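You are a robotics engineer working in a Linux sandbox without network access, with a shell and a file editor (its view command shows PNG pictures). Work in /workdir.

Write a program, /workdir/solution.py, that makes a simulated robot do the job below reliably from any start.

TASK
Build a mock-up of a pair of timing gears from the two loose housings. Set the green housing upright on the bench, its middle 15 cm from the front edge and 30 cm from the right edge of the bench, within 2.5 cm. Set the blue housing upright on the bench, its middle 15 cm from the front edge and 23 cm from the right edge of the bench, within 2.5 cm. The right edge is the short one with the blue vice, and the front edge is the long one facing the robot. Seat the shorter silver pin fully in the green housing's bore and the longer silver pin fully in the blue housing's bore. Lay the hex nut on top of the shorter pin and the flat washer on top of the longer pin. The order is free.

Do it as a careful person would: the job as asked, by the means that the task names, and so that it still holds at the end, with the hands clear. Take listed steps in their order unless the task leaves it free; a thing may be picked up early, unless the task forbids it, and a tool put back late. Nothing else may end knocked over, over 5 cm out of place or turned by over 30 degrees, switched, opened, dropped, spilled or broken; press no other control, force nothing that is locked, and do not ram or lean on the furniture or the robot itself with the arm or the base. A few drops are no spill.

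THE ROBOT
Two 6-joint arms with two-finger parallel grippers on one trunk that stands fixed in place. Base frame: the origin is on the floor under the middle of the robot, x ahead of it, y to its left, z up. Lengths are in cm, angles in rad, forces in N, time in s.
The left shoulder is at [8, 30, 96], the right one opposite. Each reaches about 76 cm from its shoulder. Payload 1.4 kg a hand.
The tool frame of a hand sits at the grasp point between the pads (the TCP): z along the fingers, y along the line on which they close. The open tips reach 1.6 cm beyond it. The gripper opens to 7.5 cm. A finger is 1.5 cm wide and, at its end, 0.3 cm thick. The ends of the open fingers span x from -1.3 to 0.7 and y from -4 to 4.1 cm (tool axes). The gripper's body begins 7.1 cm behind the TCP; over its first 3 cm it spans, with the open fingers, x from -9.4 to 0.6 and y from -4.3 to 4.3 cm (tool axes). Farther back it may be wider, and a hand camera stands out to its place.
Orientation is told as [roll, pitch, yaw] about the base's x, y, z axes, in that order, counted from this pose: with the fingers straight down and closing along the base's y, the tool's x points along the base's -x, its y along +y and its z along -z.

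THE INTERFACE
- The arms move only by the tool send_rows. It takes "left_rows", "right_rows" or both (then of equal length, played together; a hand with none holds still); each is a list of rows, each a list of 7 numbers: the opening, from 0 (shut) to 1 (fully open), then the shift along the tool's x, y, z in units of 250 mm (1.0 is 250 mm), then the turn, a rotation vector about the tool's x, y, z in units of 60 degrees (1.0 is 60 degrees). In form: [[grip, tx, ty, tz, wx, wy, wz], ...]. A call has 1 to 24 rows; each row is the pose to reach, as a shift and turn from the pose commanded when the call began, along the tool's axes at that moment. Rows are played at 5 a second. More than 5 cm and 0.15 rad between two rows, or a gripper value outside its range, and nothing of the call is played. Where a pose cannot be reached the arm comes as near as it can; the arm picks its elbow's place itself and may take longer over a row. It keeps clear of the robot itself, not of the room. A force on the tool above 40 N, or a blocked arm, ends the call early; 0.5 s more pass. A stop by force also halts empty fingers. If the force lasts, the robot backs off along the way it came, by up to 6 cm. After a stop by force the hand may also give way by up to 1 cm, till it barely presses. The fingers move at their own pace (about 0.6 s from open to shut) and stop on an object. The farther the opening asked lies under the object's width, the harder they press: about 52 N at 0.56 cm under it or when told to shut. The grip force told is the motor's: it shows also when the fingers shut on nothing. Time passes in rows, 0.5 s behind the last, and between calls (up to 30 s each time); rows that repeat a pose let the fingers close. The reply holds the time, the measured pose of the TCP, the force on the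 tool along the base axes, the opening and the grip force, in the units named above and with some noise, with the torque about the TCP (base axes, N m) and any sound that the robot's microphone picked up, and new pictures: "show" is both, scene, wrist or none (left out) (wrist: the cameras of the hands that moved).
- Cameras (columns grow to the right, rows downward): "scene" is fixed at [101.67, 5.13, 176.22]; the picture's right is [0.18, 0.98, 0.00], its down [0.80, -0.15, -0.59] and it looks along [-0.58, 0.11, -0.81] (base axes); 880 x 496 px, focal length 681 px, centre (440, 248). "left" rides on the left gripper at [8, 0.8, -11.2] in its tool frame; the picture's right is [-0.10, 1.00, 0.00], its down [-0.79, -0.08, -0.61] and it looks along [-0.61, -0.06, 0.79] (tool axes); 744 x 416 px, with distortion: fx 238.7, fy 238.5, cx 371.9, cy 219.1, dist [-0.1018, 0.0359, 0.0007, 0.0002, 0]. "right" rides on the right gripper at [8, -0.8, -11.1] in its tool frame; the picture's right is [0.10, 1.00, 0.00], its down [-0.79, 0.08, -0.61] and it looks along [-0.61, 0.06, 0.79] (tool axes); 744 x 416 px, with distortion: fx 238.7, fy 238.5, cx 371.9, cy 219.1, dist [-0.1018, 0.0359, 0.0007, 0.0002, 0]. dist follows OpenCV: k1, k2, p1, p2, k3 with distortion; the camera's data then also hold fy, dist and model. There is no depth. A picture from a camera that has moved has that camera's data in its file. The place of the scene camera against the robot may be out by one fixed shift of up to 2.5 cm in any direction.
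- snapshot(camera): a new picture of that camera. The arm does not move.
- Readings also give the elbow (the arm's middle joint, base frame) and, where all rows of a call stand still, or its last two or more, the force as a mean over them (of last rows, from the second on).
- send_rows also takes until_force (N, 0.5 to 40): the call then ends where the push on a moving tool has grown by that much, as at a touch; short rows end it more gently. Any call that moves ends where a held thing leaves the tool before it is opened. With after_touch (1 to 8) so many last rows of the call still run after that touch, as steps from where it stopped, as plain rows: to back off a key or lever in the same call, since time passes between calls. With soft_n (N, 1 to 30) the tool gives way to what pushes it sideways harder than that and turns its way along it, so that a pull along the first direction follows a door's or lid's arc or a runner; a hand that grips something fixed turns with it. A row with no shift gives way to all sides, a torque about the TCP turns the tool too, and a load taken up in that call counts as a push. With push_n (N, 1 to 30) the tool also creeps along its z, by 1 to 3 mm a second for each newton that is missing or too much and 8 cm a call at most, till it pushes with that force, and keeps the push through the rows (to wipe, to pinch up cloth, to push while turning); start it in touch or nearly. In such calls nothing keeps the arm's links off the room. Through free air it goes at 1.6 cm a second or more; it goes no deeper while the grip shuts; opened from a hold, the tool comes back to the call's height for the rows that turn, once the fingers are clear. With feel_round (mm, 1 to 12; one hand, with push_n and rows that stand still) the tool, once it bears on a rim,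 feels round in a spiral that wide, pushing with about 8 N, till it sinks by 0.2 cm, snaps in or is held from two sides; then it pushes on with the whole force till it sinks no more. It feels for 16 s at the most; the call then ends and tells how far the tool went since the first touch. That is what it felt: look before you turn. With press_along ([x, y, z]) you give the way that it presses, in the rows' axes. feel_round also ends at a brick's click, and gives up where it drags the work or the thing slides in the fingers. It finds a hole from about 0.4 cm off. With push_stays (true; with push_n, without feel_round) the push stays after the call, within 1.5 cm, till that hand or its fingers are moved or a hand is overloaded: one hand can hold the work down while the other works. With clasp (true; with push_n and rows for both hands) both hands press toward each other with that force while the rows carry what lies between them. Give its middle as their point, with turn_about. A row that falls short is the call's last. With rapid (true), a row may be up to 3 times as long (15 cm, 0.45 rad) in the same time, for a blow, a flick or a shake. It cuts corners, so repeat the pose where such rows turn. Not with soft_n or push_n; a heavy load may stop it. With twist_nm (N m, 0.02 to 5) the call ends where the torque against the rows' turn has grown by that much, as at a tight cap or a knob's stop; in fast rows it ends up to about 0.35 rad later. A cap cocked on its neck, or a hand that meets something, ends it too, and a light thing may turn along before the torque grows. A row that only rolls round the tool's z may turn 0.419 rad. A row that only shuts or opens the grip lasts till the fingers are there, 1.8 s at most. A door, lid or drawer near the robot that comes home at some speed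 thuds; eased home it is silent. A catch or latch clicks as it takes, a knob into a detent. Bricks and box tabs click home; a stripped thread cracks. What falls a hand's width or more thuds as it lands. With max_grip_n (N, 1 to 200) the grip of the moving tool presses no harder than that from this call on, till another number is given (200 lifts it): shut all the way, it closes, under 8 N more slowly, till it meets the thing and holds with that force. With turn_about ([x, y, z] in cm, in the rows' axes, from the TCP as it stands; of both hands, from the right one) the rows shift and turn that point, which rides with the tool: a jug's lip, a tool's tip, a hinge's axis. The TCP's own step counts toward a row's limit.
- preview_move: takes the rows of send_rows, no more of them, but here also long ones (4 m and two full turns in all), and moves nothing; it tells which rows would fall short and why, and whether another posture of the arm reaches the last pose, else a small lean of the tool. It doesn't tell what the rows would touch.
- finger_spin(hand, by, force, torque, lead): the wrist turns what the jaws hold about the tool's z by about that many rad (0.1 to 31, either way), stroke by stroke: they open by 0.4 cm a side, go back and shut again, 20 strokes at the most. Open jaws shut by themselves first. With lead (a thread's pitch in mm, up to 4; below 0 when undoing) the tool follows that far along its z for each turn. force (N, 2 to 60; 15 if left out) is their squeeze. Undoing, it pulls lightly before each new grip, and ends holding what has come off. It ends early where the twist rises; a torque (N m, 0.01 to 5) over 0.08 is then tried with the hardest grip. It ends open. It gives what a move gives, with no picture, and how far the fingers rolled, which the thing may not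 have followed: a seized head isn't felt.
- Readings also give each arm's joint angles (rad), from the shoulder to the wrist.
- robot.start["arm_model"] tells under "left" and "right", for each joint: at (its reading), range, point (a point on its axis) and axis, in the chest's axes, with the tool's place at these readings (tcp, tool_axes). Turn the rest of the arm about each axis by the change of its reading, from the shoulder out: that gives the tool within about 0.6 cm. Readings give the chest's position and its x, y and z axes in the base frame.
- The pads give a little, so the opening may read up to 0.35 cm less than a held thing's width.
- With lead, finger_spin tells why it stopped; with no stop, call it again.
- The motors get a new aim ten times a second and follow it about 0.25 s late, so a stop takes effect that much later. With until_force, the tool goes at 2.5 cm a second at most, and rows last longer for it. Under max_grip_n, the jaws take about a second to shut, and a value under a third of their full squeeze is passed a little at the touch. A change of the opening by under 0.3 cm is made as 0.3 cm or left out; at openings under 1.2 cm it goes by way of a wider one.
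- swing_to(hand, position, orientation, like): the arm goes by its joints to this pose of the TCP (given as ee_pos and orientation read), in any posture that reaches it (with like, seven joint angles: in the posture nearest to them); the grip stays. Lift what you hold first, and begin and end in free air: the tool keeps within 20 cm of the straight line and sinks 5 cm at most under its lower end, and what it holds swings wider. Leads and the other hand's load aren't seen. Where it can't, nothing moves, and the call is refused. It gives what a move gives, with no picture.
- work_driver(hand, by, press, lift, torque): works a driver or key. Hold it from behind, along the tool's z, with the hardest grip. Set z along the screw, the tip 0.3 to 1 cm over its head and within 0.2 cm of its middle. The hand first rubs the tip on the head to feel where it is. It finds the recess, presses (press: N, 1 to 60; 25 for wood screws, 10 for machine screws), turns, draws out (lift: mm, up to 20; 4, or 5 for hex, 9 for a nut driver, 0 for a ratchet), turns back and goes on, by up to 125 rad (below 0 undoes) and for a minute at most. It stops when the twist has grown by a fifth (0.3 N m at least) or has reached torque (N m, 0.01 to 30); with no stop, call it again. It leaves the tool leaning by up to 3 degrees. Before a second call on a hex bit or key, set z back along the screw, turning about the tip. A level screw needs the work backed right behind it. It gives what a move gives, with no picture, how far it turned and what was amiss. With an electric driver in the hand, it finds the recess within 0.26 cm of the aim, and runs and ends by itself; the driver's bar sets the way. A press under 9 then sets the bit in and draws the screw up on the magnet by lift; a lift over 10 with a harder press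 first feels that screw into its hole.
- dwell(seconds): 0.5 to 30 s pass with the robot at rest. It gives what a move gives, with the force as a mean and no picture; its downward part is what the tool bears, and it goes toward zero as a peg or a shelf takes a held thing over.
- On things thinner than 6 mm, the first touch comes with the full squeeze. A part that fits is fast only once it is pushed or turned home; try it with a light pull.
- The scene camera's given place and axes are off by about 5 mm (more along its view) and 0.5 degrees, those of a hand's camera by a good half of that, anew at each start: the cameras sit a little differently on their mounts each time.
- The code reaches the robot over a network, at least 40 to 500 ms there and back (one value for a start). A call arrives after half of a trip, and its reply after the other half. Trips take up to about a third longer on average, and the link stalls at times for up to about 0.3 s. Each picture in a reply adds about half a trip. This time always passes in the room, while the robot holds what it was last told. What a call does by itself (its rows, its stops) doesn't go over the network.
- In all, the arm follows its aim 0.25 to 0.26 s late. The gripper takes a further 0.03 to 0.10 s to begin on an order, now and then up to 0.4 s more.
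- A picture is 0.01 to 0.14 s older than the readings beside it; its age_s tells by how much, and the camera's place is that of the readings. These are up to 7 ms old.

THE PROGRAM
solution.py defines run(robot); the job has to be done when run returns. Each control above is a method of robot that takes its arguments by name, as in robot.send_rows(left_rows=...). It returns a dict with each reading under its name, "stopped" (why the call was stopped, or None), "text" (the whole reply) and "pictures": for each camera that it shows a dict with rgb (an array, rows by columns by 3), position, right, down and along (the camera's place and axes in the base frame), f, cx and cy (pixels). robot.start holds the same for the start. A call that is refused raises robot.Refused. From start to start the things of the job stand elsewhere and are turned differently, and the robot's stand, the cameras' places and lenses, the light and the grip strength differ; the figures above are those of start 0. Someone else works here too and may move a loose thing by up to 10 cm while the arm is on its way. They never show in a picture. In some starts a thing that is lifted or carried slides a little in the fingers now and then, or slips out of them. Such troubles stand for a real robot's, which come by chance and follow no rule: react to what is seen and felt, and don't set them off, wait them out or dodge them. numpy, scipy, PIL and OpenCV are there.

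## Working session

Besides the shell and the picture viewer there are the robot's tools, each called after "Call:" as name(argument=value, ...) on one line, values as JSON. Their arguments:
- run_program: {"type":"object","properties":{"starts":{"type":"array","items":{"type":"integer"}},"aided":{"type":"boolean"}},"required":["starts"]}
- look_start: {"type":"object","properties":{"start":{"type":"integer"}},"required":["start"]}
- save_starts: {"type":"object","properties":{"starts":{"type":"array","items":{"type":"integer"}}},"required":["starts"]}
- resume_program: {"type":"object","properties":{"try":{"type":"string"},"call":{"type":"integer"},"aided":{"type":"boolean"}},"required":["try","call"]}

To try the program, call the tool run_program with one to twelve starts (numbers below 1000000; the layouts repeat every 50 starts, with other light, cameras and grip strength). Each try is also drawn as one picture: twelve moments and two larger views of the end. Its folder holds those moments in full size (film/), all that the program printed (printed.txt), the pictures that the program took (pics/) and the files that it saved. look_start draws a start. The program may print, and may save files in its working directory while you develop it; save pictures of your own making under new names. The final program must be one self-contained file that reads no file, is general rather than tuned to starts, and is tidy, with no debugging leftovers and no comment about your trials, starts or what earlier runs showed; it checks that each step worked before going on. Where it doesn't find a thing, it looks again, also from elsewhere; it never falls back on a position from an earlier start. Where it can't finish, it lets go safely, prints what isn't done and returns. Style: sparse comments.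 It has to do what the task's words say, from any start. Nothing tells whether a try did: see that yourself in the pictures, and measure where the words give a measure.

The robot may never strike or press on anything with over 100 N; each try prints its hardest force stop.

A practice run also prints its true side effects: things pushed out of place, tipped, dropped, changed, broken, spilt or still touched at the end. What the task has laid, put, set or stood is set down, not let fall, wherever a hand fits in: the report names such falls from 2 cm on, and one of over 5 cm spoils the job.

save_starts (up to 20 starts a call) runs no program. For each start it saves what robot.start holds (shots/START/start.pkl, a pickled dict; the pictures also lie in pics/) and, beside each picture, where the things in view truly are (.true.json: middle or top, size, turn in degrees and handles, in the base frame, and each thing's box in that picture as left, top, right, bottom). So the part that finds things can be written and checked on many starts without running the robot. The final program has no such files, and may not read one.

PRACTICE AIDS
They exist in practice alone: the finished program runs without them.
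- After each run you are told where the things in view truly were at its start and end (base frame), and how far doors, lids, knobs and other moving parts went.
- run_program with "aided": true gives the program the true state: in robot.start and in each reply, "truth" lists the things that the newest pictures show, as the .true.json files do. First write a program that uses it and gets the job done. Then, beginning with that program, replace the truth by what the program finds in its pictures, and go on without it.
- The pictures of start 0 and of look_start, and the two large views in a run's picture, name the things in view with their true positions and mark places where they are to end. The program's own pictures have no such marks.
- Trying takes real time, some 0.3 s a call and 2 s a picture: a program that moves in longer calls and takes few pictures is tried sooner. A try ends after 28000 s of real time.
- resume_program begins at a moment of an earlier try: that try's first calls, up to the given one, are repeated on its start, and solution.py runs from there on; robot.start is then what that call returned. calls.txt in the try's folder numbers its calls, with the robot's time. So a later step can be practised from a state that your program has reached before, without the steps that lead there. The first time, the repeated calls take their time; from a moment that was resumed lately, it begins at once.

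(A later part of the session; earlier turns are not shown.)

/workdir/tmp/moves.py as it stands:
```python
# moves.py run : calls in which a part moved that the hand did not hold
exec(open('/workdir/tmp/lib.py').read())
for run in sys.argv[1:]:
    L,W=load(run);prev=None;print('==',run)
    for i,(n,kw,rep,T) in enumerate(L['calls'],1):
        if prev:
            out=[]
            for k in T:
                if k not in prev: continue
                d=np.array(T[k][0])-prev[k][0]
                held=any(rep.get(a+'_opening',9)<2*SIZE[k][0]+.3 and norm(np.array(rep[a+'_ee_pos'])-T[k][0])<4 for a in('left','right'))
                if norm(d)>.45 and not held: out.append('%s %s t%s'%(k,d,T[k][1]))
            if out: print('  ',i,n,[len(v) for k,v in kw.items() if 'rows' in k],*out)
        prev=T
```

Call:
run_program(starts=[109,115,116,117,118,119,150,151,152,153,154,155], aided=true)

```text
start 109: the program ran to its end; ended at 352 s after 214 calls; force stops 0; side effects: none; picture: runs/026_start109/film.png
truly, at the start (base frame, cm): spare bearing housing middle [46.9, 27.3, 83.0], turned 30.0 degrees; right bench top top [51.0, 34.0, 82.0], turned -90.0 degrees; chipped bearing housing middle [46.1, -11.9, 83.1], turned -92.0 degrees; short aluminium pin middle [58.2, 22.4, 84.4], turned 141.0 degrees; bore top [46.9, 27.3, 82.0], turned 50.0 degrees; aluminium pin middle [64.1, -18.4, 84.8], turned 25.0 degrees; bore top [46.1, -11.9, 82.0], turned -104.0 degrees; nut middle [41.5, 20.2, 82.4], turned 84.0 degrees; washer middle [38.4, -7.7, 82.1], turned 148.0 degrees; vice screw bar middle [75.0, -32.5, 86.6], turned to 0.0 degrees (shut 0.0, open 200.0); vice jaw middle [75.0, -23.7, 88.4], slid to 0.0 (shut 0.0, open 8.0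)
truly, at the end (base frame, cm): spare bearing housing middle [51.8, 4.1, 83.0], turned 3.0 degrees; right bench top top [51.0, 34.0, 82.0], turned -90.0 degrees; chipped bearing housing middle [52.0, -3.3, 83.1], turned -85.0 degrees; short aluminium pin middle [51.8, 4.1, 84.4], turned 121.0 degrees; bore top [51.8, 4.1, 82.0], turned 23.0 degrees; aluminium pin middle [52.1, -3.3, 84.8], turned 54.0 degrees; bore top [52.0, -3.3, 82.0], turned -97.0 degrees; nut middle [52.0, 3.8, 87.2], turned 92.0 degrees; washer middle [52.3, -3.3, 87.8], turned 133.0 degrees; parts scale tare button middle [66.4, 25.5, 83.9], slid to -0.0 (shut 0.0, open 0.2)
truly, parts that move: vice screw bar turns from 0 (shut) to 200 (open) degrees: 0 at the start, 0 to 0 on the way, 0 at the end; vice jaw slides from 0 (shut) to 80 (open) mm: 0 at the start, 0 to 0 on the way, 0 at the end; parts scale tare button slides from 0 (shut) to 2 (open) mm: -0 at the start, -0 to -0 on the way, -0 at the end; spray bottle trigger turns from 0 (shut) to 20 (open) degrees: -0 at the start, -0 to -0 on the way, -0 at the end; third right small parts cabinet drawer slides from 0 (shut) to 125 (open) mm: 0 at the start, 0 to 0 on the way, 0 at the end; bottom right small parts cabinet drawer slides from 0 (shut) to 125 (open) mm: 0 at the start, 0 to 0 on the way, 0 at the end
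blue 0.3 green 0.2 short 0.0 z2.4 long 0.1 z2.8 nut 0.4 z5.2 washer 0.2 z5.8
looks 57 cpu 24 []

start 115: the program ran to its end; ended at 327 s after 208 calls; force stops 0; side effects: none; picture: runs/026_start115/film.png
truly, at the start (base frame, cm): spare bearing housing middle [45.5, 3.5, 83.0], turned 6.0 degrees; right bench top top [51.0, 24.0, 82.0], turned -90.0 degrees; chipped bearing housing middle [46.9, -20.2, 83.1], turned -142.0 degrees; short aluminium pin middle [59.7, -0.5, 84.4], turned -9.0 degrees; bore top [45.5, 3.5, 82.0], turned 26.0 degrees; aluminium pin middle [59.8, -13.5, 84.8], turned -71.0 degrees; bore top [46.9, -20.2, 82.0], turned -154.0 degrees; nut middle [40.1, 11.8, 82.4], turned 99.0 degrees; washer middle [39.7, -21.4, 82.1], turned -140.0 degrees; parts scale tare button middle [66.4, 15.5, 83.9], slid to -0.0 (shut 0.0, open 0.2); pad of batch cards middle [70.0, 40.0, 82.4], turned -93.0 degrees; parts scale middle [75.0, 21.0, 82.9], turned -90.0 degrees; sponge middle [69.0, 3.0, 83.6]; rubber stamp middle [81.0, 40.0, 85.9], turned -86.0 degrees
truly, at the end (base frame, cm): spare bearing housing middle [51.9, -5.8, 83.0], turned 3.0 degrees; right bench top top [51.0, 24.0, 82.0], turned -90.0 degrees; chipped bearing housing middle [52.2, -13.2, 83.1], turned -134.0 degrees; short aluminium pin middle [52.0, -5.8, 84.4], turned -10.0 degrees; bore top [51.9, -5.8, 82.0], turned 23.0 degrees; aluminium pin middle [52.2, -13.2, 84.8], turned -57.0 degrees; bore top [52.2, -13.2, 82.0], turned -146.0 degrees; nut middle [51.8, -5.9, 87.2], turned 87.0 degrees; washer middle [52.0, -13.2, 87.8], turned -135.0 degrees
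truly, parts that move: parts scale tare button slides from 0 (shut) to 2 (open) mm: -0 at the start, -0 to -0 on the way, -0 at the end; vice jaw slides from 0 (shut) to 80 (open) mm: 0 at the start, 0 to 0 on the way, 0 at the end; vice screw bar turns from 0 (shut) to 200 (open) degrees: 0 at the start, 0 to 0 on the way, 0 at the end; spray bottle trigger turns from 0 (shut) to 20 (open) degrees: -0 at the start, -0 to -0 on the way, -0 at the end; third third small parts cabinet drawer slides from 0 (shut) to 125 (open) mm: 0 at the start, 0 to 0 on the way, 0 at the end
blue 0.3 green 0.2 short 0.1 z2.4 long 0.0 z2.8 nut 0.2 z5.2 washer 0.2 z5.8
looks 57 cpu 23 []

start 116: the program ran to its end; ended at 348 s after 205 calls; force stops 0; side effects: none; picture: runs/026_start116/film.png
truly, at the start (base frame, cm): spare bearing housing middle [46.7, 19.2, 83.0], turned 114.0 degrees; right bench top top [51.0, 29.0, 82.0], turned -90.0 degrees; chipped bearing housing middle [44.9, -18.5, 83.1], turned 93.0 degrees; short aluminium pin middle [44.6, 10.5, 84.4], turned 85.0 degrees; bore top [46.7, 19.2, 82.0], turned 134.0 degrees; aluminium pin middle [57.6, -12.5, 84.8], turned -15.0 degrees; bore top [44.9, -18.5, 82.0], turned 81.0 degrees; nut middle [49.1, 6.3, 82.4], turned 45.0 degrees; washer middle [39.4, -10.9, 82.1], turned 140.0 degrees; parts scale tare button middle [66.4, 20.5, 83.9], slid to -0.0 (shut 0.0, open 0.2)
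truly, at the end (base frame, cm): spare bearing housing middle [52.1, -0.8, 83.0], turned 93.0 degrees; right bench top top [51.0, 29.0, 82.0], turned -90.0 degrees; chipped bearing housing middle [51.8, -8.3, 83.1], turned 102.0 degrees; short aluminium pin middle [52.1, -0.9, 84.4], turned 78.0 degrees; bore top [52.1, -0.8, 82.0], turned 113.0 degrees; aluminium pin middle [51.8, -8.2, 84.8], turned -8.0 degrees; bore top [51.8, -8.3, 82.0], turned 90.0 degrees; nut middle [51.9, -0.9, 87.2], turned 60.0 degrees; washer middle [51.8, -8.4, 87.8], turned 134.0 degrees; parts scale tare button middle [66.4, 20.5, 83.9], slid to -0.0 (shut 0.0, open 0.2)
truly, parts that move: parts scale tare button slides from 0 (shut) to 2 (open) mm: -0 at the start, -0 to -0 on the way, -0 at the end; vice jaw slides from 0 (shut) to 80 (open) mm: 0 at the start, 0 to 0 on the way, 0 at the end; vice screw bar turns from 0 (shut) to 200 (open) degrees: 0 at the start, 0 to 0 on the way, 0 at the end; spray bottle trigger turns from 0 (shut) to 20 (open) degrees: -0 at the start, -0 to -0 on the way, -0 at the end
blue 0.4 green 0.2 short 0.1 z2.4 long 0.1 z2.8 nut 0.2 z5.2 washer 0.2 z5.8
looks 57 cpu 23 []

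start 117: the program ran to its end; ended at 334 s after 205 calls; force stops 0; side effects: none; picture: runs/026_start117/film.png
truly, at the start (base frame, cm): spare bearing housing middle [51.1, 22.6, 83.0], turned 89.0 degrees; right bench top top [56.0, 29.0, 82.0], turned -90.0 degrees; chipped bearing housing middle [50.3, -25.1, 83.1], turned 45.0 degrees; short aluminium pin middle [53.7, 12.1, 84.4], turned 110.0 degrees; bore top [51.1, 22.6, 82.0], turned 109.0 degrees; aluminium pin middle [58.3, -17.1, 84.8], turned -112.0 degrees; bore top [50.3, -25.1, 82.0], turned 33.0 degrees; nut middle [45.7, 5.3, 82.4], turned 161.0 degrees; washer middle [47.8, -2.6, 82.1], turned 42.0 degrees; parts scale tare button middle [71.4, 20.5, 83.9], slid to -0.0 (shut 0.0, open 0.2); pad of batch cards middle [75.0, 45.0, 82.4], turned -93.0 degrees; vice jaw middle [80.0, -28.7, 88.4], slid to 0.0 (shut 0.0, open 8.0); vice screw bar middle [80.0, -37.5, 86.6], turned to 0.0 degrees (shut 0.0, open 200.0); parts scale middle [80.0, 26.0, 82.9], turned -90.0 degrees; sponge middle [74.0, 8.0, 83.6]
truly, at the end (base frame, cm): spare bearing housing middle [57.2, -0.9, 83.0], turned 77.0 degrees; right bench top top [56.0, 29.0, 82.0], turned -90.0 degrees; chipped bearing housing middle [56.9, -8.4, 83.1], turned 64.0 degrees; short aluminium pin middle [57.2, -0.9, 84.4], turned 100.0 degrees; bore top [57.2, -0.9, 82.0], turned 97.0 degrees; aluminium pin middle [56.9, -8.3, 84.8], turned -103.0 degrees; bore top [56.9, -8.4, 82.0], turned 52.0 degrees; nut middle [57.3, -1.0, 87.2], turned 152.0 degrees; washer middle [56.9, -8.4, 87.8], turned 38.0 degrees
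truly, parts that move: parts scale tare button slides from 0 (shut) to 2 (open) mm: -0 at the start, -0 to -0 on the way, -0 at the end; vice jaw slides from 0 (shut) to 80 (open) mm: 0 at the start, 0 to 0 on the way, 0 at the end; vice screw bar turns from 0 (shut) to 200 (open) degrees: 0 at the start, 0 to 0 on the way, 0 at the end; spray bottle trigger turns from 0 (shut) to 20 (open) degrees: -0 at the start, -0 to -0 on the way, -0 at the end
blue 0.4 green 0.2 short 0.0 z2.4 long 0.1 z2.8 nut 0.1 z5.2 washer 0.1 z5.8
looks 58 cpu 25 []

start 118: the program ran to its end; ended at 344 s after 213 calls; force stops 0; side effects: none; picture: runs/026_start118/film.png
truly, at the start (base frame, cm): spare bearing housing middle [48.5, 17.2, 83.0], turned 9.0 degrees; right bench top top [56.0, 24.0, 82.0], turned -90.0 degrees; chipped bearing housing middle [50.9, -21.5, 83.1], turned 123.0 degrees; short aluminium pin middle [63.0, 15.8, 84.4], turned -135.0 degrees; bore top [48.5, 17.2, 82.0], turned 29.0 degrees; aluminium pin middle [69.6, -29.5, 84.8], turned -27.0 degrees; bore top [50.9, -21.5, 82.0], turned 111.0 degrees; nut middle [55.9, 6.1, 82.4], turned 87.0 degrees; washer middle [47.9, -9.2, 82.1], turned 166.0 degrees
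truly, at the end (base frame, cm): spare bearing housing middle [56.8, -5.8, 83.0], turned -10.0 degrees; right bench top top [56.0, 24.0, 82.0], turned -90.0 degrees; chipped bearing housing middle [56.9, -13.5, 83.1], turned 130.0 degrees; short aluminium pin middle [56.8, -5.8, 84.4], turned -157.0 degrees; bore top [56.8, -5.8, 82.0], turned 10.0 degrees; aluminium pin middle [56.9, -13.5, 84.8], turned -11.0 degrees; bore top [56.9, -13.5, 82.0], turned 118.0 degrees; nut middle [56.8, -5.8, 87.2], turned 85.0 degrees; washer middle [57.3, -13.6, 87.8], turned 152.0 degrees
truly, parts that move: vice jaw slides from 0 (shut) to 80 (open) mm: 0 at the start, 0 to 0 on the way, 0 at the end; vice screw bar turns from 0 (shut) to 200 (open) degrees: 0 at the start, 0 to 0 on the way, 0 at the end; spray bottle trigger turns from 0 (shut) to 20 (open) degrees: -0 at the start, -0 to -0 on the way, -0 at the end; parts scale tare button slides from 0 (shut) to 2 (open) mm: -0 at the start, -0 to -0 on the way, -0 at the end; bottom right small parts cabinet drawer slides from 0 (shut) to 125 (open) mm: 0 at the start, 0 to 0 on the way, 0 at the end
blue 0.5 green 0.3 short 0.0 z2.4 long 0.0 z2.8 nut 0.0 z5.2 washer 0.4 z5.8
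looks 57 cpu 26 []

start 119: the program ran to its end; ended at 641 s after 336 calls; force stops 0; side effects: none; picture: runs/026_start119/film.png
truly, at the start (base frame, cm): spare bearing housing middle [40.4, 21.5, 83.0], turned -37.0 degrees; right bench top top [46.0, 29.0, 82.0], turned -90.0 degrees; chipped bearing housing middle [39.7, -25.9, 83.1], turned -82.0 degrees; short aluminium pin middle [47.9, 8.0, 84.4], turned -176.0 degrees; bore top [40.4, 21.5, 82.0], turned -17.0 degrees; aluminium pin middle [49.6, -23.9, 84.8], turned 74.0 degrees; bore top [39.7, -25.9, 82.0], turned -94.0 degrees; nut middle [41.4, 10.6, 82.4], turned 156.0 degrees; washer middle [40.6, -14.6, 82.1], turned 93.0 degrees; parts scale tare button middle [61.4, 20.5, 83.9], slid to -0.0 (shut 0.0, open 0.2); pad of batch cards middle [65.0, 45.0, 82.4], turned -93.0 degrees; parts scale middle [70.0, 26.0, 82.9], turned -90.0 degrees; sponge middle [64.0, 8.0, 83.6]
truly, at the end (base frame, cm): spare bearing housing middle [46.7, -1.4, 83.0], turned -86.0 degrees; right bench top top [46.0, 29.0, 82.0], turned -90.0 degrees; chipped bearing housing middle [48.0, -8.0, 83.1], turned -110.0 degrees; short aluminium pin middle [46.7, -1.3, 84.4], turned 174.0 degrees; bore top [46.7, -1.4, 82.0], turned -66.0 degrees; aluminium pin middle [48.0, -8.0, 84.8], turned 90.0 degrees; bore top [48.0, -8.0, 82.0], turned -122.0 degrees; nut middle [46.6, -1.4, 87.2], turned 156.0 degrees; washer middle [48.0, -7.9, 87.8], turned 103.0 degrees; parts scale tare button middle [61.4, 20.5, 83.9], slid to -0.0 (shut 0.0, open 0.2); pad of batch cards middle [65.0, 45.0, 82.4], turned -93.0 degrees; vice jaw middle [70.0, -28.7, 88.4], slid to 0.0 (shut 0.0, open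 8.0); vice screw bar middle [70.0, -37.5, 86.6], turned to 0.0 degrees (shut 0.0, open 200.0)
truly, parts that move: parts scale tare button slides from 0 (shut) to 2 (open) mm: -0 at the start, -0 to -0 on the way, -0 at the end; vice jaw slides from 0 (shut) to 80 (open) mm: 0 at the start, 0 to 0 on the way, 0 at the end; vice screw bar turns from 0 (shut) to 200 (open) degrees: 0 at the start, 0 to 0 on the way, 0 at the end; spray bottle trigger turns from 0 (shut) to 20 (open) degrees: -0 at the start, -0 to -0 on the way, -0 at the end
blue 1.0 green 0.5 short 0.1 z2.4 long 0.0 z2.8 nut 0.1 z5.2 washer 0.1 z5.8
looks 89 cpu 30 ['long the blue housing has moved', "long it doesn't go into the bore"]

start 150: the program ran to its end; ended at 463 s after 274 calls; force stops 0; side effects: none; picture: runs/026_start150/film.png
truly, at the start (base frame, cm): spare bearing housing middle [44.5, 16.9, 83.0], turned -152.0 degrees; right bench top top [46.0, 29.0, 82.0], turned -90.0 degrees; chipped bearing housing middle [42.0, -21.0, 83.1], turned -90.0 degrees; short aluminium pin middle [55.3, 11.0, 84.4], turned -156.0 degrees; bore top [44.5, 16.9, 82.0], turned -132.0 degrees; aluminium pin middle [44.2, -27.0, 84.8], turned 174.0 degrees; bore top [42.0, -21.0, 82.0], turned -102.0 degrees; nut middle [37.9, -6.0, 82.4], turned -122.0 degrees; washer middle [40.3, -2.4, 82.1], turned 95.0 degrees; parts scale tare button middle [61.4, 20.5, 83.9], slid to -0.0 (shut 0.0, open 0.2); pad of batch cards middle [65.0, 45.0, 82.4], turned -93.0 degrees; parts scale middle [70.0, 26.0, 82.9], turned -90.0 degrees; sponge middle [64.0, 8.0, 83.6]; rubber stamp middle [76.0, 45.0, 85.9], turned -86.0 degrees; lab beaker middle [78.0, 8.0, 86.7], turned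 -90.0 degrees
truly, at the end (base frame, cm): spare bearing housing middle [47.0, -0.8, 83.0], turned -170.0 degrees; right bench top top [46.0, 29.0, 82.0], turned -90.0 degrees; chipped bearing housing middle [47.6, -8.0, 83.1], turned -76.0 degrees; short aluminium pin middle [47.0, -0.8, 84.4], turned 178.0 degrees; bore top [47.0, -0.8, 82.0], turned -150.0 degrees; aluminium pin middle [47.5, -8.0, 84.8], turned -161.0 degrees; bore top [47.6, -8.0, 82.0], turned -88.0 degrees; nut middle [47.1, -0.9, 87.2], turned -97.0 degrees; washer middle [47.7, -8.1, 87.8], turned 103.0 degrees; parts scale tare button middle [61.4, 20.5, 83.9], slid to -0.0 (shut 0.0, open 0.2); pad of batch cards middle [65.0, 45.0, 82.4], turned -93.0 degrees; vice jaw middle [70.0, -28.7, 88.4], slid to 0.0 (shut 0.0, open 8.0)
truly, parts that move: parts scale tare button slides from 0 (shut) to 2 (open) mm: -0 at the start, -0 to -0 on the way, -0 at the end; vice jaw slides from 0 (shut) to 80 (open) mm: 0 at the start, 0 to 0 on the way, 0 at the end; vice screw bar turns from 0 (shut) to 200 (open) degrees: 0 at the start, 0 to 0 on the way, 0 at the end; spray bottle trigger turns from 0 (shut) to 20 (open) degrees: -0 at the start, -0 to -0 on the way, -0 at the end
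blue 0.6 green 0.2 short 0.0 z2.4 long 0.1 z2.8 nut 0.1 z5.2 washer 0.2 z5.8
looks 80 cpu 38 ['long the blue housing has moved']

start 151: the program ran to its end; ended at 452 s after 267 calls; force stops 0; side effects: none; picture: runs/026_start151/film.png
truly, at the start (base frame, cm): spare bearing housing middle [51.0, 22.7, 83.0], turned 173.0 degrees; right bench top top [56.0, 34.0, 82.0], turned -90.0 degrees; chipped bearing housing middle [50.5, -8.5, 83.1], turned -84.0 degrees; short aluminium pin middle [54.2, 11.2, 84.4], turned 82.0 degrees; bore top [51.0, 22.7, 82.0], turned -167.0 degrees; aluminium pin middle [62.0, -19.1, 84.8], turned 64.0 degrees; bore top [50.5, -8.5, 82.0], turned -96.0 degrees; nut middle [49.5, -2.5, 82.4], turned 127.0 degrees; washer middle [43.9, 2.4, 82.1], turned 80.0 degrees
truly, at the end (base frame, cm): spare bearing housing middle [57.5, 3.8, 83.0], turned 154.0 degrees; right bench top top [56.0, 34.0, 82.0], turned -90.0 degrees; chipped bearing housing middle [57.2, -3.3, 83.1], turned -82.0 degrees; short aluminium pin middle [57.5, 3.8, 84.4], turned 76.0 degrees; bore top [57.5, 3.8, 82.0], turned 174.0 degrees; aluminium pin middle [57.1, -3.3, 84.8], turned 81.0 degrees; bore top [57.2, -3.3, 82.0], turned -94.0 degrees; nut middle [57.3, 3.7, 87.2], turned 153.0 degrees; washer middle [57.0, -3.5, 87.8], turned 71.0 degrees
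truly, parts that move: vice jaw slides from 0 (shut) to 80 (open) mm: 0 at the start, 0 to 0 on the way, 0 at the end; vice screw bar turns from 0 (shut) to 200 (open) degrees: 0 at the start, 0 to 0 on the way, 0 at the end; spray bottle trigger turns from 0 (shut) to 20 (open) degrees: -0 at the start, -0 to -0 on the way, -0 at the end; parts scale tare button slides from 0 (shut) to 2 (open) mm: -0 at the start, -0 to -0 on the way, -0 at the end
blue 0.4 green 0.5 short 0.0 z2.4 long 0.1 z2.8 nut 0.2 z5.2 washer 0.2 z5.8
looks 74 cpu 37 ['nut the grip missed it']

start 152: the program ran to its end; ended at 347 s after 201 calls; force stops 0; side effects: none; picture: runs/026_start152/film.png
truly, at the start (base frame, cm): spare bearing housing middle [55.8, 14.7, 83.0], turned 85.0 degrees; right bench top top [56.0, 29.0, 82.0], turned -90.0 degrees; chipped bearing housing middle [53.6, -15.6, 83.1], turned 158.0 degrees; short aluminium pin middle [62.9, 23.2, 84.4], turned 9.0 degrees; bore top [55.8, 14.7, 82.0], turned 105.0 degrees; aluminium pin middle [64.4, -6.1, 84.8], turned 74.0 degrees; bore top [53.6, -15.6, 82.0], turned 146.0 degrees; nut middle [47.7, 6.6, 82.4], turned -155.0 degrees; washer middle [43.8, -8.2, 82.1], turned 173.0 degrees
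truly, at the end (base frame, cm): spare bearing housing middle [56.7, -0.9, 83.0], turned 68.0 degrees; right bench top top [56.0, 29.0, 82.0], turned -90.0 degrees; chipped bearing housing middle [57.0, -8.3, 83.1], turned 165.0 degrees; short aluminium pin middle [56.8, -1.0, 84.4], turned -18.0 degrees; bore top [56.7, -0.9, 82.0], turned 88.0 degrees; aluminium pin middle [57.0, -8.3, 84.8], turned 74.0 degrees; bore top [57.0, -8.3, 82.0], turned 153.0 degrees; nut middle [56.7, -1.0, 87.2], turned -152.0 degrees; washer middle [56.8, -8.4, 87.8], turned 158.0 degrees
truly, parts that move: vice jaw slides from 0 (shut) to 80 (open) mm: 0 at the start, 0 to 0 on the way, 0 at the end; vice screw bar turns from 0 (shut) to 200 (open) degrees: 0 at the start, 0 to 0 on the way, 0 at the end; spray bottle trigger turns from 0 (shut) to 20 (open) degrees: -0 at the start, -0 to -0 on the way, -0 at the end; parts scale tare button slides from 0 (shut) to 2 (open) mm: -0 at the start, -0 to -0 on the way, -0 at the end; press ram slides from 0 (shut) to 36 (open) mm: 0 at the start, 0 to 0 on the way, 0 at the end
blue 0.3 green 0.3 short 0.1 z2.4 long 0.0 z2.8 nut 0.1 z5.2 washer 0.2 z5.8
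looks 62 cpu 30 []

start 153: the program ran to its end; ended at 365 s after 198 calls; force stops 0; side effects: none; picture: runs/026_start153/film.png
truly, at the start (base frame, cm): spare bearing housing middle [42.3, 10.4, 83.0], turned -112.0 degrees; right bench top top [46.0, 29.0, 82.0], turned -90.0 degrees; chipped bearing housing middle [39.7, -16.7, 83.1], turned -94.0 degrees; short aluminium pin middle [45.2, 23.5, 84.4], turned 42.0 degrees; bore top [42.3, 10.4, 82.0], turned -92.0 degrees; aluminium pin middle [53.4, -23.0, 84.8], turned 9.0 degrees; bore top [39.7, -16.7, 82.0], turned -106.0 degrees; nut middle [41.2, -5.4, 82.4], turned 21.0 degrees; washer middle [33.1, -13.4, 82.1], turned -95.0 degrees; parts scale tare button middle [61.4, 20.5, 83.9], slid to -0.0 (shut 0.0, open 0.2); pad of batch cards middle [65.0, 45.0, 82.4], turned -93.0 degrees; parts scale middle [70.0, 26.0, 82.9], turned -90.0 degrees; sponge middle [64.0, 8.0, 83.6]
truly, at the end (base frame, cm): spare bearing housing middle [46.9, -0.7, 83.0], turned -131.0 degrees; right bench top top [46.0, 29.0, 82.0], turned -90.0 degrees; chipped bearing housing middle [47.0, -8.4, 83.1], turned -89.0 degrees; short aluminium pin middle [46.8, -0.7, 84.4], turned 15.0 degrees; bore top [46.9, -0.7, 82.0], turned -111.0 degrees; aluminium pin middle [47.0, -8.4, 84.8], turned 38.0 degrees; bore top [47.0, -8.4, 82.0], turned -101.0 degrees; nut middle [46.8, -0.6, 87.2], turned 24.0 degrees; washer middle [47.2, -8.3, 87.8], turned -108.0 degrees; parts scale tare button middle [61.4, 20.5, 83.9], slid to -0.0 (shut 0.0, open 0.2); pad of batch cards middle [65.0, 45.0, 82.4], turned -93.0 degrees
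truly, parts that move: parts scale tare button slides from 0 (shut) to 2 (open) mm: -0 at the start, -0 to -0 on the way, -0 at the end; vice jaw slides from 0 (shut) to 80 (open) mm: 0 at the start, 0 to 0 on the way, 0 at the end; vice screw bar turns from 0 (shut) to 200 (open) degrees: 0 at the start, 0 to 0 on the way, 0 at the end; spray bottle trigger turns from 0 (shut) to 20 (open) degrees: -0 at the start, -0 to -0 on the way, -0 at the end
blue 0.4 green 0.3 short 0.1 z2.4 long 0.0 z2.8 nut 0.1 z5.2 washer 0.2 z5.8
looks 57 cpu 21 []

start 154: the program ran to its end; ended at 343 s after 210 calls; force stops 0; side effects: none; picture: runs/026_start154/film.png
truly, at the start (base frame, cm): spare bearing housing middle [46.7, 13.0, 83.0], turned -102.0 degrees; right bench top top [51.0, 29.0, 82.0], turned -90.0 degrees; chipped bearing housing middle [48.4, -19.3, 83.1], turned 115.0 degrees; short aluminium pin middle [60.4, 1.9, 84.4], turned -162.0 degrees; bore top [46.7, 13.0, 82.0], turned -82.0 degrees; aluminium pin middle [60.4, -7.7, 84.8], turned -126.0 degrees; bore top [48.4, -19.3, 82.0], turned 103.0 degrees; nut middle [50.2, 5.7, 82.4], turned 121.0 degrees; washer middle [40.7, -15.2, 82.1], turned 156.0 degrees; parts scale tare button middle [66.4, 20.5, 83.9], slid to -0.0 (shut 0.0, open 0.2)
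truly, at the end (base frame, cm): spare bearing housing middle [52.3, -0.6, 83.0], turned -112.0 degrees; right bench top top [51.0, 29.0, 82.0], turned -90.0 degrees; chipped bearing housing middle [51.8, -8.4, 83.1], turned 140.0 degrees; short aluminium pin middle [52.4, -0.6, 84.4], turned -177.0 degrees; bore top [52.3, -0.6, 82.0], turned -92.0 degrees; aluminium pin middle [51.8, -8.4, 84.8], turned -104.0 degrees; bore top [51.8, -8.4, 82.0], turned 128.0 degrees; nut middle [52.3, -0.6, 87.2], turned 107.0 degrees; washer middle [51.7, -8.4, 87.8], turned 159.0 degrees; parts scale tare button middle [66.4, 20.5, 83.9], slid to -0.0 (shut 0.0, open 0.2)
truly, parts that move: parts scale tare button slides from 0 (shut) to 2 (open) mm: -0 at the start, -0 to -0 on the way, -0 at the end; vice jaw slides from 0 (shut) to 80 (open) mm: 0 at the start, 0 to 0 on the way, 0 at the end; vice screw bar turns from 0 (shut) to 200 (open) degrees: 0 at the start, 0 to 0 on the way, 0 at the end; spray bottle trigger turns from 0 (shut) to 20 (open) degrees: -0 at the start, -0 to -0 on the way, -0 at the end
blue 0.4 green 0.5 short 0.1 z2.4 long 0.0 z2.8 nut 0.1 z5.2 washer 0.1 z5.8
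looks 61 cpu 25 []

start 155: the program ran to its end; ended at 387 s after 224 calls; force stops 0; side effects: none; picture: runs/026_start155/film.png
truly, at the start (base frame, cm): spare bearing housing middle [49.2, 8.1, 83.0], turned -60.0 degrees; right bench top top [51.0, 24.0, 82.0], turned -90.0 degrees; chipped bearing housing middle [50.7, -26.7, 83.1], turned -176.0 degrees; short aluminium pin middle [59.5, -5.8, 84.4], turned 40.0 degrees; bore top [49.2, 8.1, 82.0], turned -40.0 degrees; aluminium pin middle [64.2, -29.9, 84.8], turned -177.0 degrees; bore top [50.7, -26.7, 82.0], turned 172.0 degrees; nut middle [49.4, 1.2, 82.4], turned 83.0 degrees; washer middle [43.8, -13.2, 82.1], turned -57.0 degrees; parts scale tare button middle [66.4, 15.5, 83.9], slid to -0.0 (shut 0.0, open 0.2)
truly, at the end (base frame, cm): spare bearing housing middle [52.1, -6.1, 83.0], turned -74.0 degrees; right bench top top [51.0, 24.0, 82.0], turned -90.0 degrees; chipped bearing housing middle [51.7, -13.3, 83.1], turned -160.0 degrees; short aluminium pin middle [52.1, -6.1, 84.4], turned 53.0 degrees; bore top [52.1, -6.1, 82.0], turned -54.0 degrees; aluminium pin middle [51.7, -13.3, 84.8], turned -156.0 degrees; bore top [51.7, -13.3, 82.0], turned -172.0 degrees; nut middle [52.2, -6.2, 87.2], turned 87.0 degrees; washer middle [51.9, -13.3, 87.8], turned -23.0 degrees
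truly, parts that move: parts scale tare button slides from 0 (shut) to 2 (open) mm: -0 at the start, -0 to -0 on the way, -0 at the end; vice jaw slides from 0 (shut) to 80 (open) mm: 0 at the start, 0 to 0 on the way, 0 at the end; vice screw bar turns from 0 (shut) to 200 (open) degrees: 0 at the start, 0 to 0 on the way, 0 at the end; spray bottle trigger turns from 0 (shut) to 20 (open) degrees: -0 at the start, -0 to -0 on the way, -0 at the end; third right small parts cabinet drawer slides from 0 (shut) to 125 (open) mm: 0 at the start, 0 to 0 on the way, 0 at the end; bottom right small parts cabinet drawer slides from 0 (shut) to 125 (open) mm: 0 at the start, 0 to 0 on the way, 0 at the end
blue 0.4 green 0.1 short 0.0 z2.4 long 0.0 z2.8 nut 0.1 z5.2 washer 0.2 z5.8
looks 62 cpu 24 ['SLIP', 'washer it slipped out']
```

```bash
cd /workdir && python3 tmp/moves.py 026_start119 026_start150 026_start151 026_start155 2>&1 | cut -c1-200; grep -n -A75 "plan long" runs/026_start119/out.txt | cut -c1-170 | head -110
```

```text
== 026_start119
   87 send_rows [9] green [-0.1  1.5  0. ] t0 blue [-0.4  2.8  0. ] t0
   269 send_rows [3] blue [-0.7 -0.4  0. ] t0
== 026_start150
   173 send_rows [3] green [-0.3  0.4  0. ] t0
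   175 send_rows [14] green [ 0.3 -0.4  0. ] t0
== 026_start151
== 026_start155
57:74 plan long None right [10.    7.85 27.65  0.  ] cost 0.05
58:74 plan long None right [10.    7.85 27.65  0.  ] cost 0.05
59-     L27 r bl 0.92/1.7 gr 0.94/1.0 lo 0.87/0.2 sh 0.76/1.1 wa 0.64/0.2 jump [0.13 0.02 0.08]
60-     L28 r bl 0.91/0.4 gr 0.88/1.6 lo 0.85/0.3 sh 0.83/1.4 wa 0.79/0.1 jump [0.02 0.01 0.03]
61-80 at [-0.08 -0.05 -0.04] | T [  2.7 -15.4] z-0.05 tilt 0
62-81 grip 2.39 | T [  2.7 -15.2] z0.05 tilt 1
63-81 leg 10 1.60 | T [  2.7 -15.2] z0.05 tilt 1
64-84 leg 5 2.06 | T [ 1.1 -5.7] z0.05 tilt 3
65-     L29 r bl 0.25/2.3 gr 0.80/5.0 lo 0.40/1.8 sh 0.80/0.4 nu 0.73/0.4 wa 0.94/0.4 jump [0.03 0.   0.  ]
66-     also lo 0.54/2.5 bl* 0.80/0.0 bl 0.88/0.8
67-88 TROUBLE long the blue housing has moved | T [ 0.7 -2.9] z2.05 tilt 3
68-88 leg 9 1.40 | T [ 0.7 -2.9] z2.05 tilt 3
69-     L30 r bl 0.85/2.1 gr 0.89/3.0 lo 0.65/4.5 sh 0.69/2.0 wa 0.89/2.0 jump [0.03 0.32 0.1 ]
70-     L31 r bl 0.89/0.6 gr 0.91/3.9 lo 0.64/0.4 sh 0.72/1.0 wa 0.89/1.0 jump [-0.08  0.   -0.08]
71-96 down [  3.57 -11.66   0.15] | T [  3.8 -11.4] z0.05 tilt 2
72-     L32 r bl 0.86/1.2 gr 0.89/3.3 lo 0.79/0.6 sh 0.71/2.0 wa 0.78/0.9 jump [0.02 0.18 0.02]
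73-99 left [  3.67 -11.62   0.  ] True | T [  3.7 -11.5] z-0.05 tilt 0
74-     L33 s bl 0.90/0.2 gr 0.88/1.9 lo 0.77/0.5 sh 0.58/1.0 nu 0.65/0.0 wa 0.89/0.1 edges [0.03 0.  ] [10  4] jump 
75-101 plan blue None right [10.   61.04 27.69  0.  ] cost 0.19
76-101 plan blue None right [10.   61.04 27.69  0.  ] cost 0.19
77-     L34 r bl 0.77/0.6 gr 0.94/4.9 lo 0.74/0.9 sh 0.80/0.5 jump [ 0.03 -0.04 -0.01]
78-     L35 r bl 0.87/0.3 gr 0.94/0.5 lo 0.75/0.4 jump [-0.01 -0.03 -0.08]
79-111 at [-0.08 -0.25 -0.19] | T [46.5 -5.7] z-0.05 tilt 0
80-112 grip 3.58 | T [46.4 -5.7] z0.05 tilt 0
81-112 leg 11 1.60 | T [46.4 -5.7] z0.05 tilt 0
82-     L36 r bl 0.79/0.9 gr 0.95/0.6 lo 0.93/1.3 nu 0.60/1.0 wa 0.93/0.4 jump [-0.05  0.17 -0.14]
83-119 down [-0.13 -0.07  0.08] | T [46.8 -8.7] z0.15 tilt 2
84-     L37 r bl 0.84/1.3 gr 0.94/0.2 lo 0.93/0.2 sh 0.93/0.1 nu 0.71/0.3 wa 0.93/0.6 jump [-0.03  0.1  -0.09]
85-122 left [-0.09 -0.07  0.  ] True | T [46.9 -8.6] z-0.05 tilt 0
86-     L38 s bl 0.91/0.2 gr 0.90/0.5 lo 0.76/0.3 sh 0.54/0.1 nu 0.64/0.0 wa 0.90/0.1 edges [0.05 0.  ] [10  4] jump 
87-125 plan green None right [20.   36.87 25.37  0.  ] cost 0.20
88-125 plan green None right [20.   36.87 25.37  0.  ] cost 0.20
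89-     L39 r bl 0.86/0.3 gr 0.93/1.2 sh 0.90/0.5 nu 0.79/1.1 jump [ 0.03 -0.12 -0.15]
90-     L40 r bl 0.82/1.4 gr 0.95/0.1 nu 0.72/0.5 jump [-0.03 -0.08  0.03]
91-135 at [ 0.06 -0.02  0.02] | T [46.7  0.5] z0.00 tilt 0
92-136 grip 3.98 | T [46.6  0.7] z0.00 tilt 0
93-136 leg 5 1.60 | T [46.6  0.7] z0.00 tilt 0
94-     L41 r bl 0.85/0.5 gr 0.94/1.2 sh 0.91/2.0 nu 0.75/1.4 jump [-0.19  0.18 -0.11]
95-143 down [-0.21  0.06 -0.03] | T [46.9 -1.2] z0.00 tilt 1
96-     L42 r bl 0.89/1.3 gr 0.93/1.1 lo 0.85/1.7 sh 0.90/0.3 nu 0.77/0.7 jump [ 0.02 -0.03 -0.13]
97-146 left [-0.11 -0.13  0.  ] True | T [46.9 -1.2] z0.00 tilt 0
98-     L43 s bl 0.91/0.2 gr 0.90/0.5 lo 0.77/0.3 sh 0.56/0.8 nu 0.63/0.0 wa 0.90/0.1 edges [0.03 0.  ] [10  4] jump 
99-149 plan short None left [ 20.   -27.49 -37.21   0.  ] cost 0.21
100-149 plan short None left [ 20.   -27.49 -37.21   0.  ] cost 0.21
101-     L44 l bl 0.87/0.4 gr 0.92/0.5 lo 0.80/1.7 sh 0.91/0.2 nu 0.87/0.1 jump [0.01 0.01 0.02]
102-     L45 l bl 0.79/1.1 gr 0.94/0.3 lo 0.68/1.4 sh 0.89/1.0 nu 0.84/0.4 jump [-0.12 -0.1  -0.02]
103-154 at [-0.11 -0.01  0.03] | T [1.  9.2] z0.00 tilt 0
104-155 grip 2.39 | T [0.9 9.1] z0.00 tilt 0
105-155 leg 5 1.60 | T [0.9 9.1] z0.00 tilt 0
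106-158 leg 5 2.03 | T [0.6 5.2] z1.30 tilt 1
107-     L46 l bl 0.84/0.5 gr 0.89/0.9 lo 0.86/0.3 sh 0.80/0.4 wa 0.57/1.4 jump [-0.02  0.09 -0.04]
108-     L47 l bl 0.78/0.1 gr 0.91/0.7 lo 0.76/0.5 sh 0.80/0.6 wa 0.55/1.3 jump [-0.01 -0.02 -0.05]
109-     L48 l bl 0.75/0.8 gr 0.92/0.0 lo 0.71/1.4 sh 0.77/0.6 wa 0.58/1.6 jump [ 0.02 -0.05  0.04]
110-166 hover [0.47 0.05 0.13] | T [-0.3  0.2] z2.40 tilt 15
111-167 dip [ 0.46  0.07 -0.33] | T [-0.2  0.2] z1.90 tilt 15
112-168 swept [-0.12  0.09 -0.56] | T [-0.4  0.3] z1.70 tilt 13
113-169 upright [-0.28 -0.07 -1.37] | T [0. 0.] z0.60 tilt 1
114-170 down [0.   0.   0.13] | T [-0.1  0.1] z0.10 tilt 1
115-     L49 l bl 0.86/0.6 gr 0.90/0.1 lo 0.88/1.1 sh 0.63/0.8 wa 0.51/1.8 jump [-0.11 -0.21 -0.06]
116-173 left [-0.02  0.06  0.  ] True | T [0.  0.1] z0.00 tilt 0
117-     L50 s bl 0.91/0.2 gr 0.78/0.5 lo 0.77/0.3 sh 0.75/0.4 nu 0.63/0.0 wa 0.90/0.1 edges [0.03 0.  ] [9 4] jump 
118:175 plan long None right [10.   16.07 27.63  0.  ] cost 0.05
119:175 plan long None right [10.   16.07 27.63  0.  ] cost 0.05
120-     L51 r bl 0.86/0.9 gr 0.88/0.5 lo 0.76/0.9 sh 0.47/0.4 wa 0.81/0.3 jump [ 0.13 -0.1   0.12]
121-     L52 r bl 0.89/0.1 gr 0.86/0.0 lo 0.73/0.4 sh 0.60/1.0 wa 0.88/0.1 jump [ 0.04 -0.01 -0.  ]
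122-181 at [-0.01 -0.06 -0.03] | T [ 3.3 -8.6] z-0.05 tilt 0
123-182 grip 2.39 | T [ 3.3 -8.4] z0.05 tilt 0
124-182 leg 5 1.60 | T [ 3.3 -8.4] z0.05 tilt 0
125-184 leg 5 2.47 | T [ 1.9 -4.8] z0.05 tilt 1
126-     L53 r bl 0.73/0.7 gr 0.79/0.1 lo 0.57/3.3 sh 0.70/0.7 nu 0.72/0.4 wa 0.93/0.1 jump [0.01 0.01 0.03]
127-     L54 r bl 0.83/0.8 gr 0.80/0.1 lo 0.60/2.6 sh 0.79/0.7 wa 0.85/0.4 jump [-0.01 -0.03 -0.06]
128-     L55 r bl 0.78/1.3 gr 0.83/0.9 lo 0.61/2.7 sh 0.81/0.1 wa 0.83/0.1 jump [ 0.04 -0.04 -0.01]
129-196 hover [ 0.5  -0.02  0.55] | T [0.1 0. ] z2.25 tilt 14
130-199 dip [0.93 0.07 0.42] | T [0.1 0. ] z2.25 tilt 15
131-202 swept [ 0.86 -0.05  0.23] | T [0.1 0. ] z2.25 tilt 17
132-     L56 r bl 0.73/1.5 gr 0.81/0.0 lo 0.58/1.6 sh 0.66/0.8 nu 0.74/0.5 wa 0.95/0.4 jump [ 0.05 -0.02  0.02]
133-     L57 r bl 0.74/1.4 gr 0.78/0.1 lo 0.58/0.5 sh 0.77/0.5 nu 0.68/0.7 jump [-0.08  0.19 -0.03]
134-     L58 r bl 0.77/0.7 gr 0.82/0.3 lo 0.59/0.5 sh 0.81/0.5 nu 0.61/1.0 jump [ 0.01  0.03 -0.03]
135-210 hover [0.61 0.08 0.42] | T [0.5 0.2] z2.35 tilt 14
136-213 dip [ 0.84 -0.04  0.35] | T [0.6 0.2] z2.35 tilt 14
137-216 swept [0.73 0.12 0.13] | T [0.5 0.2] z2.35 tilt 16
138-     L59 r bl 0.77/0.2 gr 0.80/0.0 lo 0.57/0.7 sh 0.56/0.8 nu 0.72/0.6 jump [-0.02  0.18  0.04]
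139-     L60 r bl 0.78/0.8 gr 0.80/0.1 lo 0.58/1.0 sh 0.80/0.5 nu 0.65/0.6 jump [-0.02  0.03 -0.03]
140-     L61 r bl 0.84/1.9 gr 0.79/0.5 lo 0.61/0.5 sh 0.81/1.1 nu 0.63/0.2 jump [ 0.1  -0.11  0.01]
141-225 hover [0.39 0.01 0.44] | T [0.3 0.2] z2.35 tilt 14
142-228 dip [ 0.51 -0.01  0.36] | T [0.4 0.1] z2.35 tilt 13
143-231 swept [0.63 0.13 0.15] | T [0.4 0.2] z2.25 tilt 16
144-234 TROUBLE long it doesn't go into the bore | T [0.6 0.4] z3.35 tilt 0
145-234 leg 10 1.40 | T [0.6 0.4] z3.35 tilt 0
146-     L62 r bl 0.85/0.7 gr 0.80/0.6 lo 0.63/0.0 sh 0.46/1.0 wa 0.86/0.9 jump [-0.04  0.15 -0.03]
147-     L63 r bl 0.86/0.7 gr 0.88/0.1 lo 0.59/0.1 sh 0.58/1.0 wa 0.90/0.8 jump [ 0.03 -0.02  0.05]
148-243 down [ 2.   -9.02  0.58] | T [ 2.5 -9. ] z0.05 tilt 0
149-     L64 r bl 0.86/0.4 gr 0.84/0.5 lo 0.77/1.6 sh 0.50/0.5 wa 0.87/1.0 jump [ 0.07 -0.02 -0.01]
150-246 left [ 2.43 -9.09  0.  ] True | T [ 2.5 -9. ] z-0.05 tilt 0
151-     L65 s bl 0.90/0.2 gr 0.79/0.4 lo 0.77/0.6 sh 0.74/0.4 nu 0.63/0.0 wa 0.90/0.1 edges [0.03 0.  ] [10  4] jump 
152:248 plan long None right [15.   16.29 27.78  0.  ] cost 0.10
153:248 plan long None right [15.   16.29 27.78  0.  ] cost 0.10
154-     L66 r bl 0.88/1.0 gr 0.87/0.5 lo 0.83/0.4 sh 0.56/1.1 wa 0.81/0.9 jump [ 0.15 -0.07  0.11]
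155-     L67 r bl 0.88/0.1 gr 0.88/0.7 lo 0.74/0.4 sh 0.60/0.1 wa 0.85/0.2 jump [-0.01 -0.03 -0.02]
156-255 at [-0.   -0.01 -0.11] | T [ 2.5 -9. ] z-0.05 tilt 0
157-256 grip 2.39 | T [ 2.5 -9. ] z0.05 tilt 0
158-256 leg 5 1.60 | T [ 2.5 -9. ] z0.05 tilt 0
159-259 leg 5 2.13 | T [ 1.4 -5. ] z1.65 tilt 1
160-     L68 r bl 0.75/1.3 gr 0.76/0.4 lo 0.72/1.4 sh 0.70/1.0 nu 0.70/0.9 jump [ 0.06 -0.04  0.03]
161-     L69 r bl 0.82/0.1 gr 0.79/0.5 lo 0.65/1.3 sh 0.84/0.5 jump [ 0.02 -0.01 -0.04]
162-     L70 r bl 0.85/1.4 gr 0.75/0.5 lo 0.68/1.3 sh 0.83/0.4 jump [-0.07  0.16  0.04]
163-267 hover [0.52 0.04 0.21] | T [-0.4 -0.1] z2.75 tilt 16
164-268 dip [ 0.32  0.01 -0.38] | T [-0.5 -0.2] z2.15 tilt 16
165-271 swept [-0.23 -0.05 -0.83] | T [-0.5 -0.3] z1.75 tilt 14
166-272 upright [ 0.   -0.17 -1.18] | T [-0.1  0. ] z1.15 tilt 3
```

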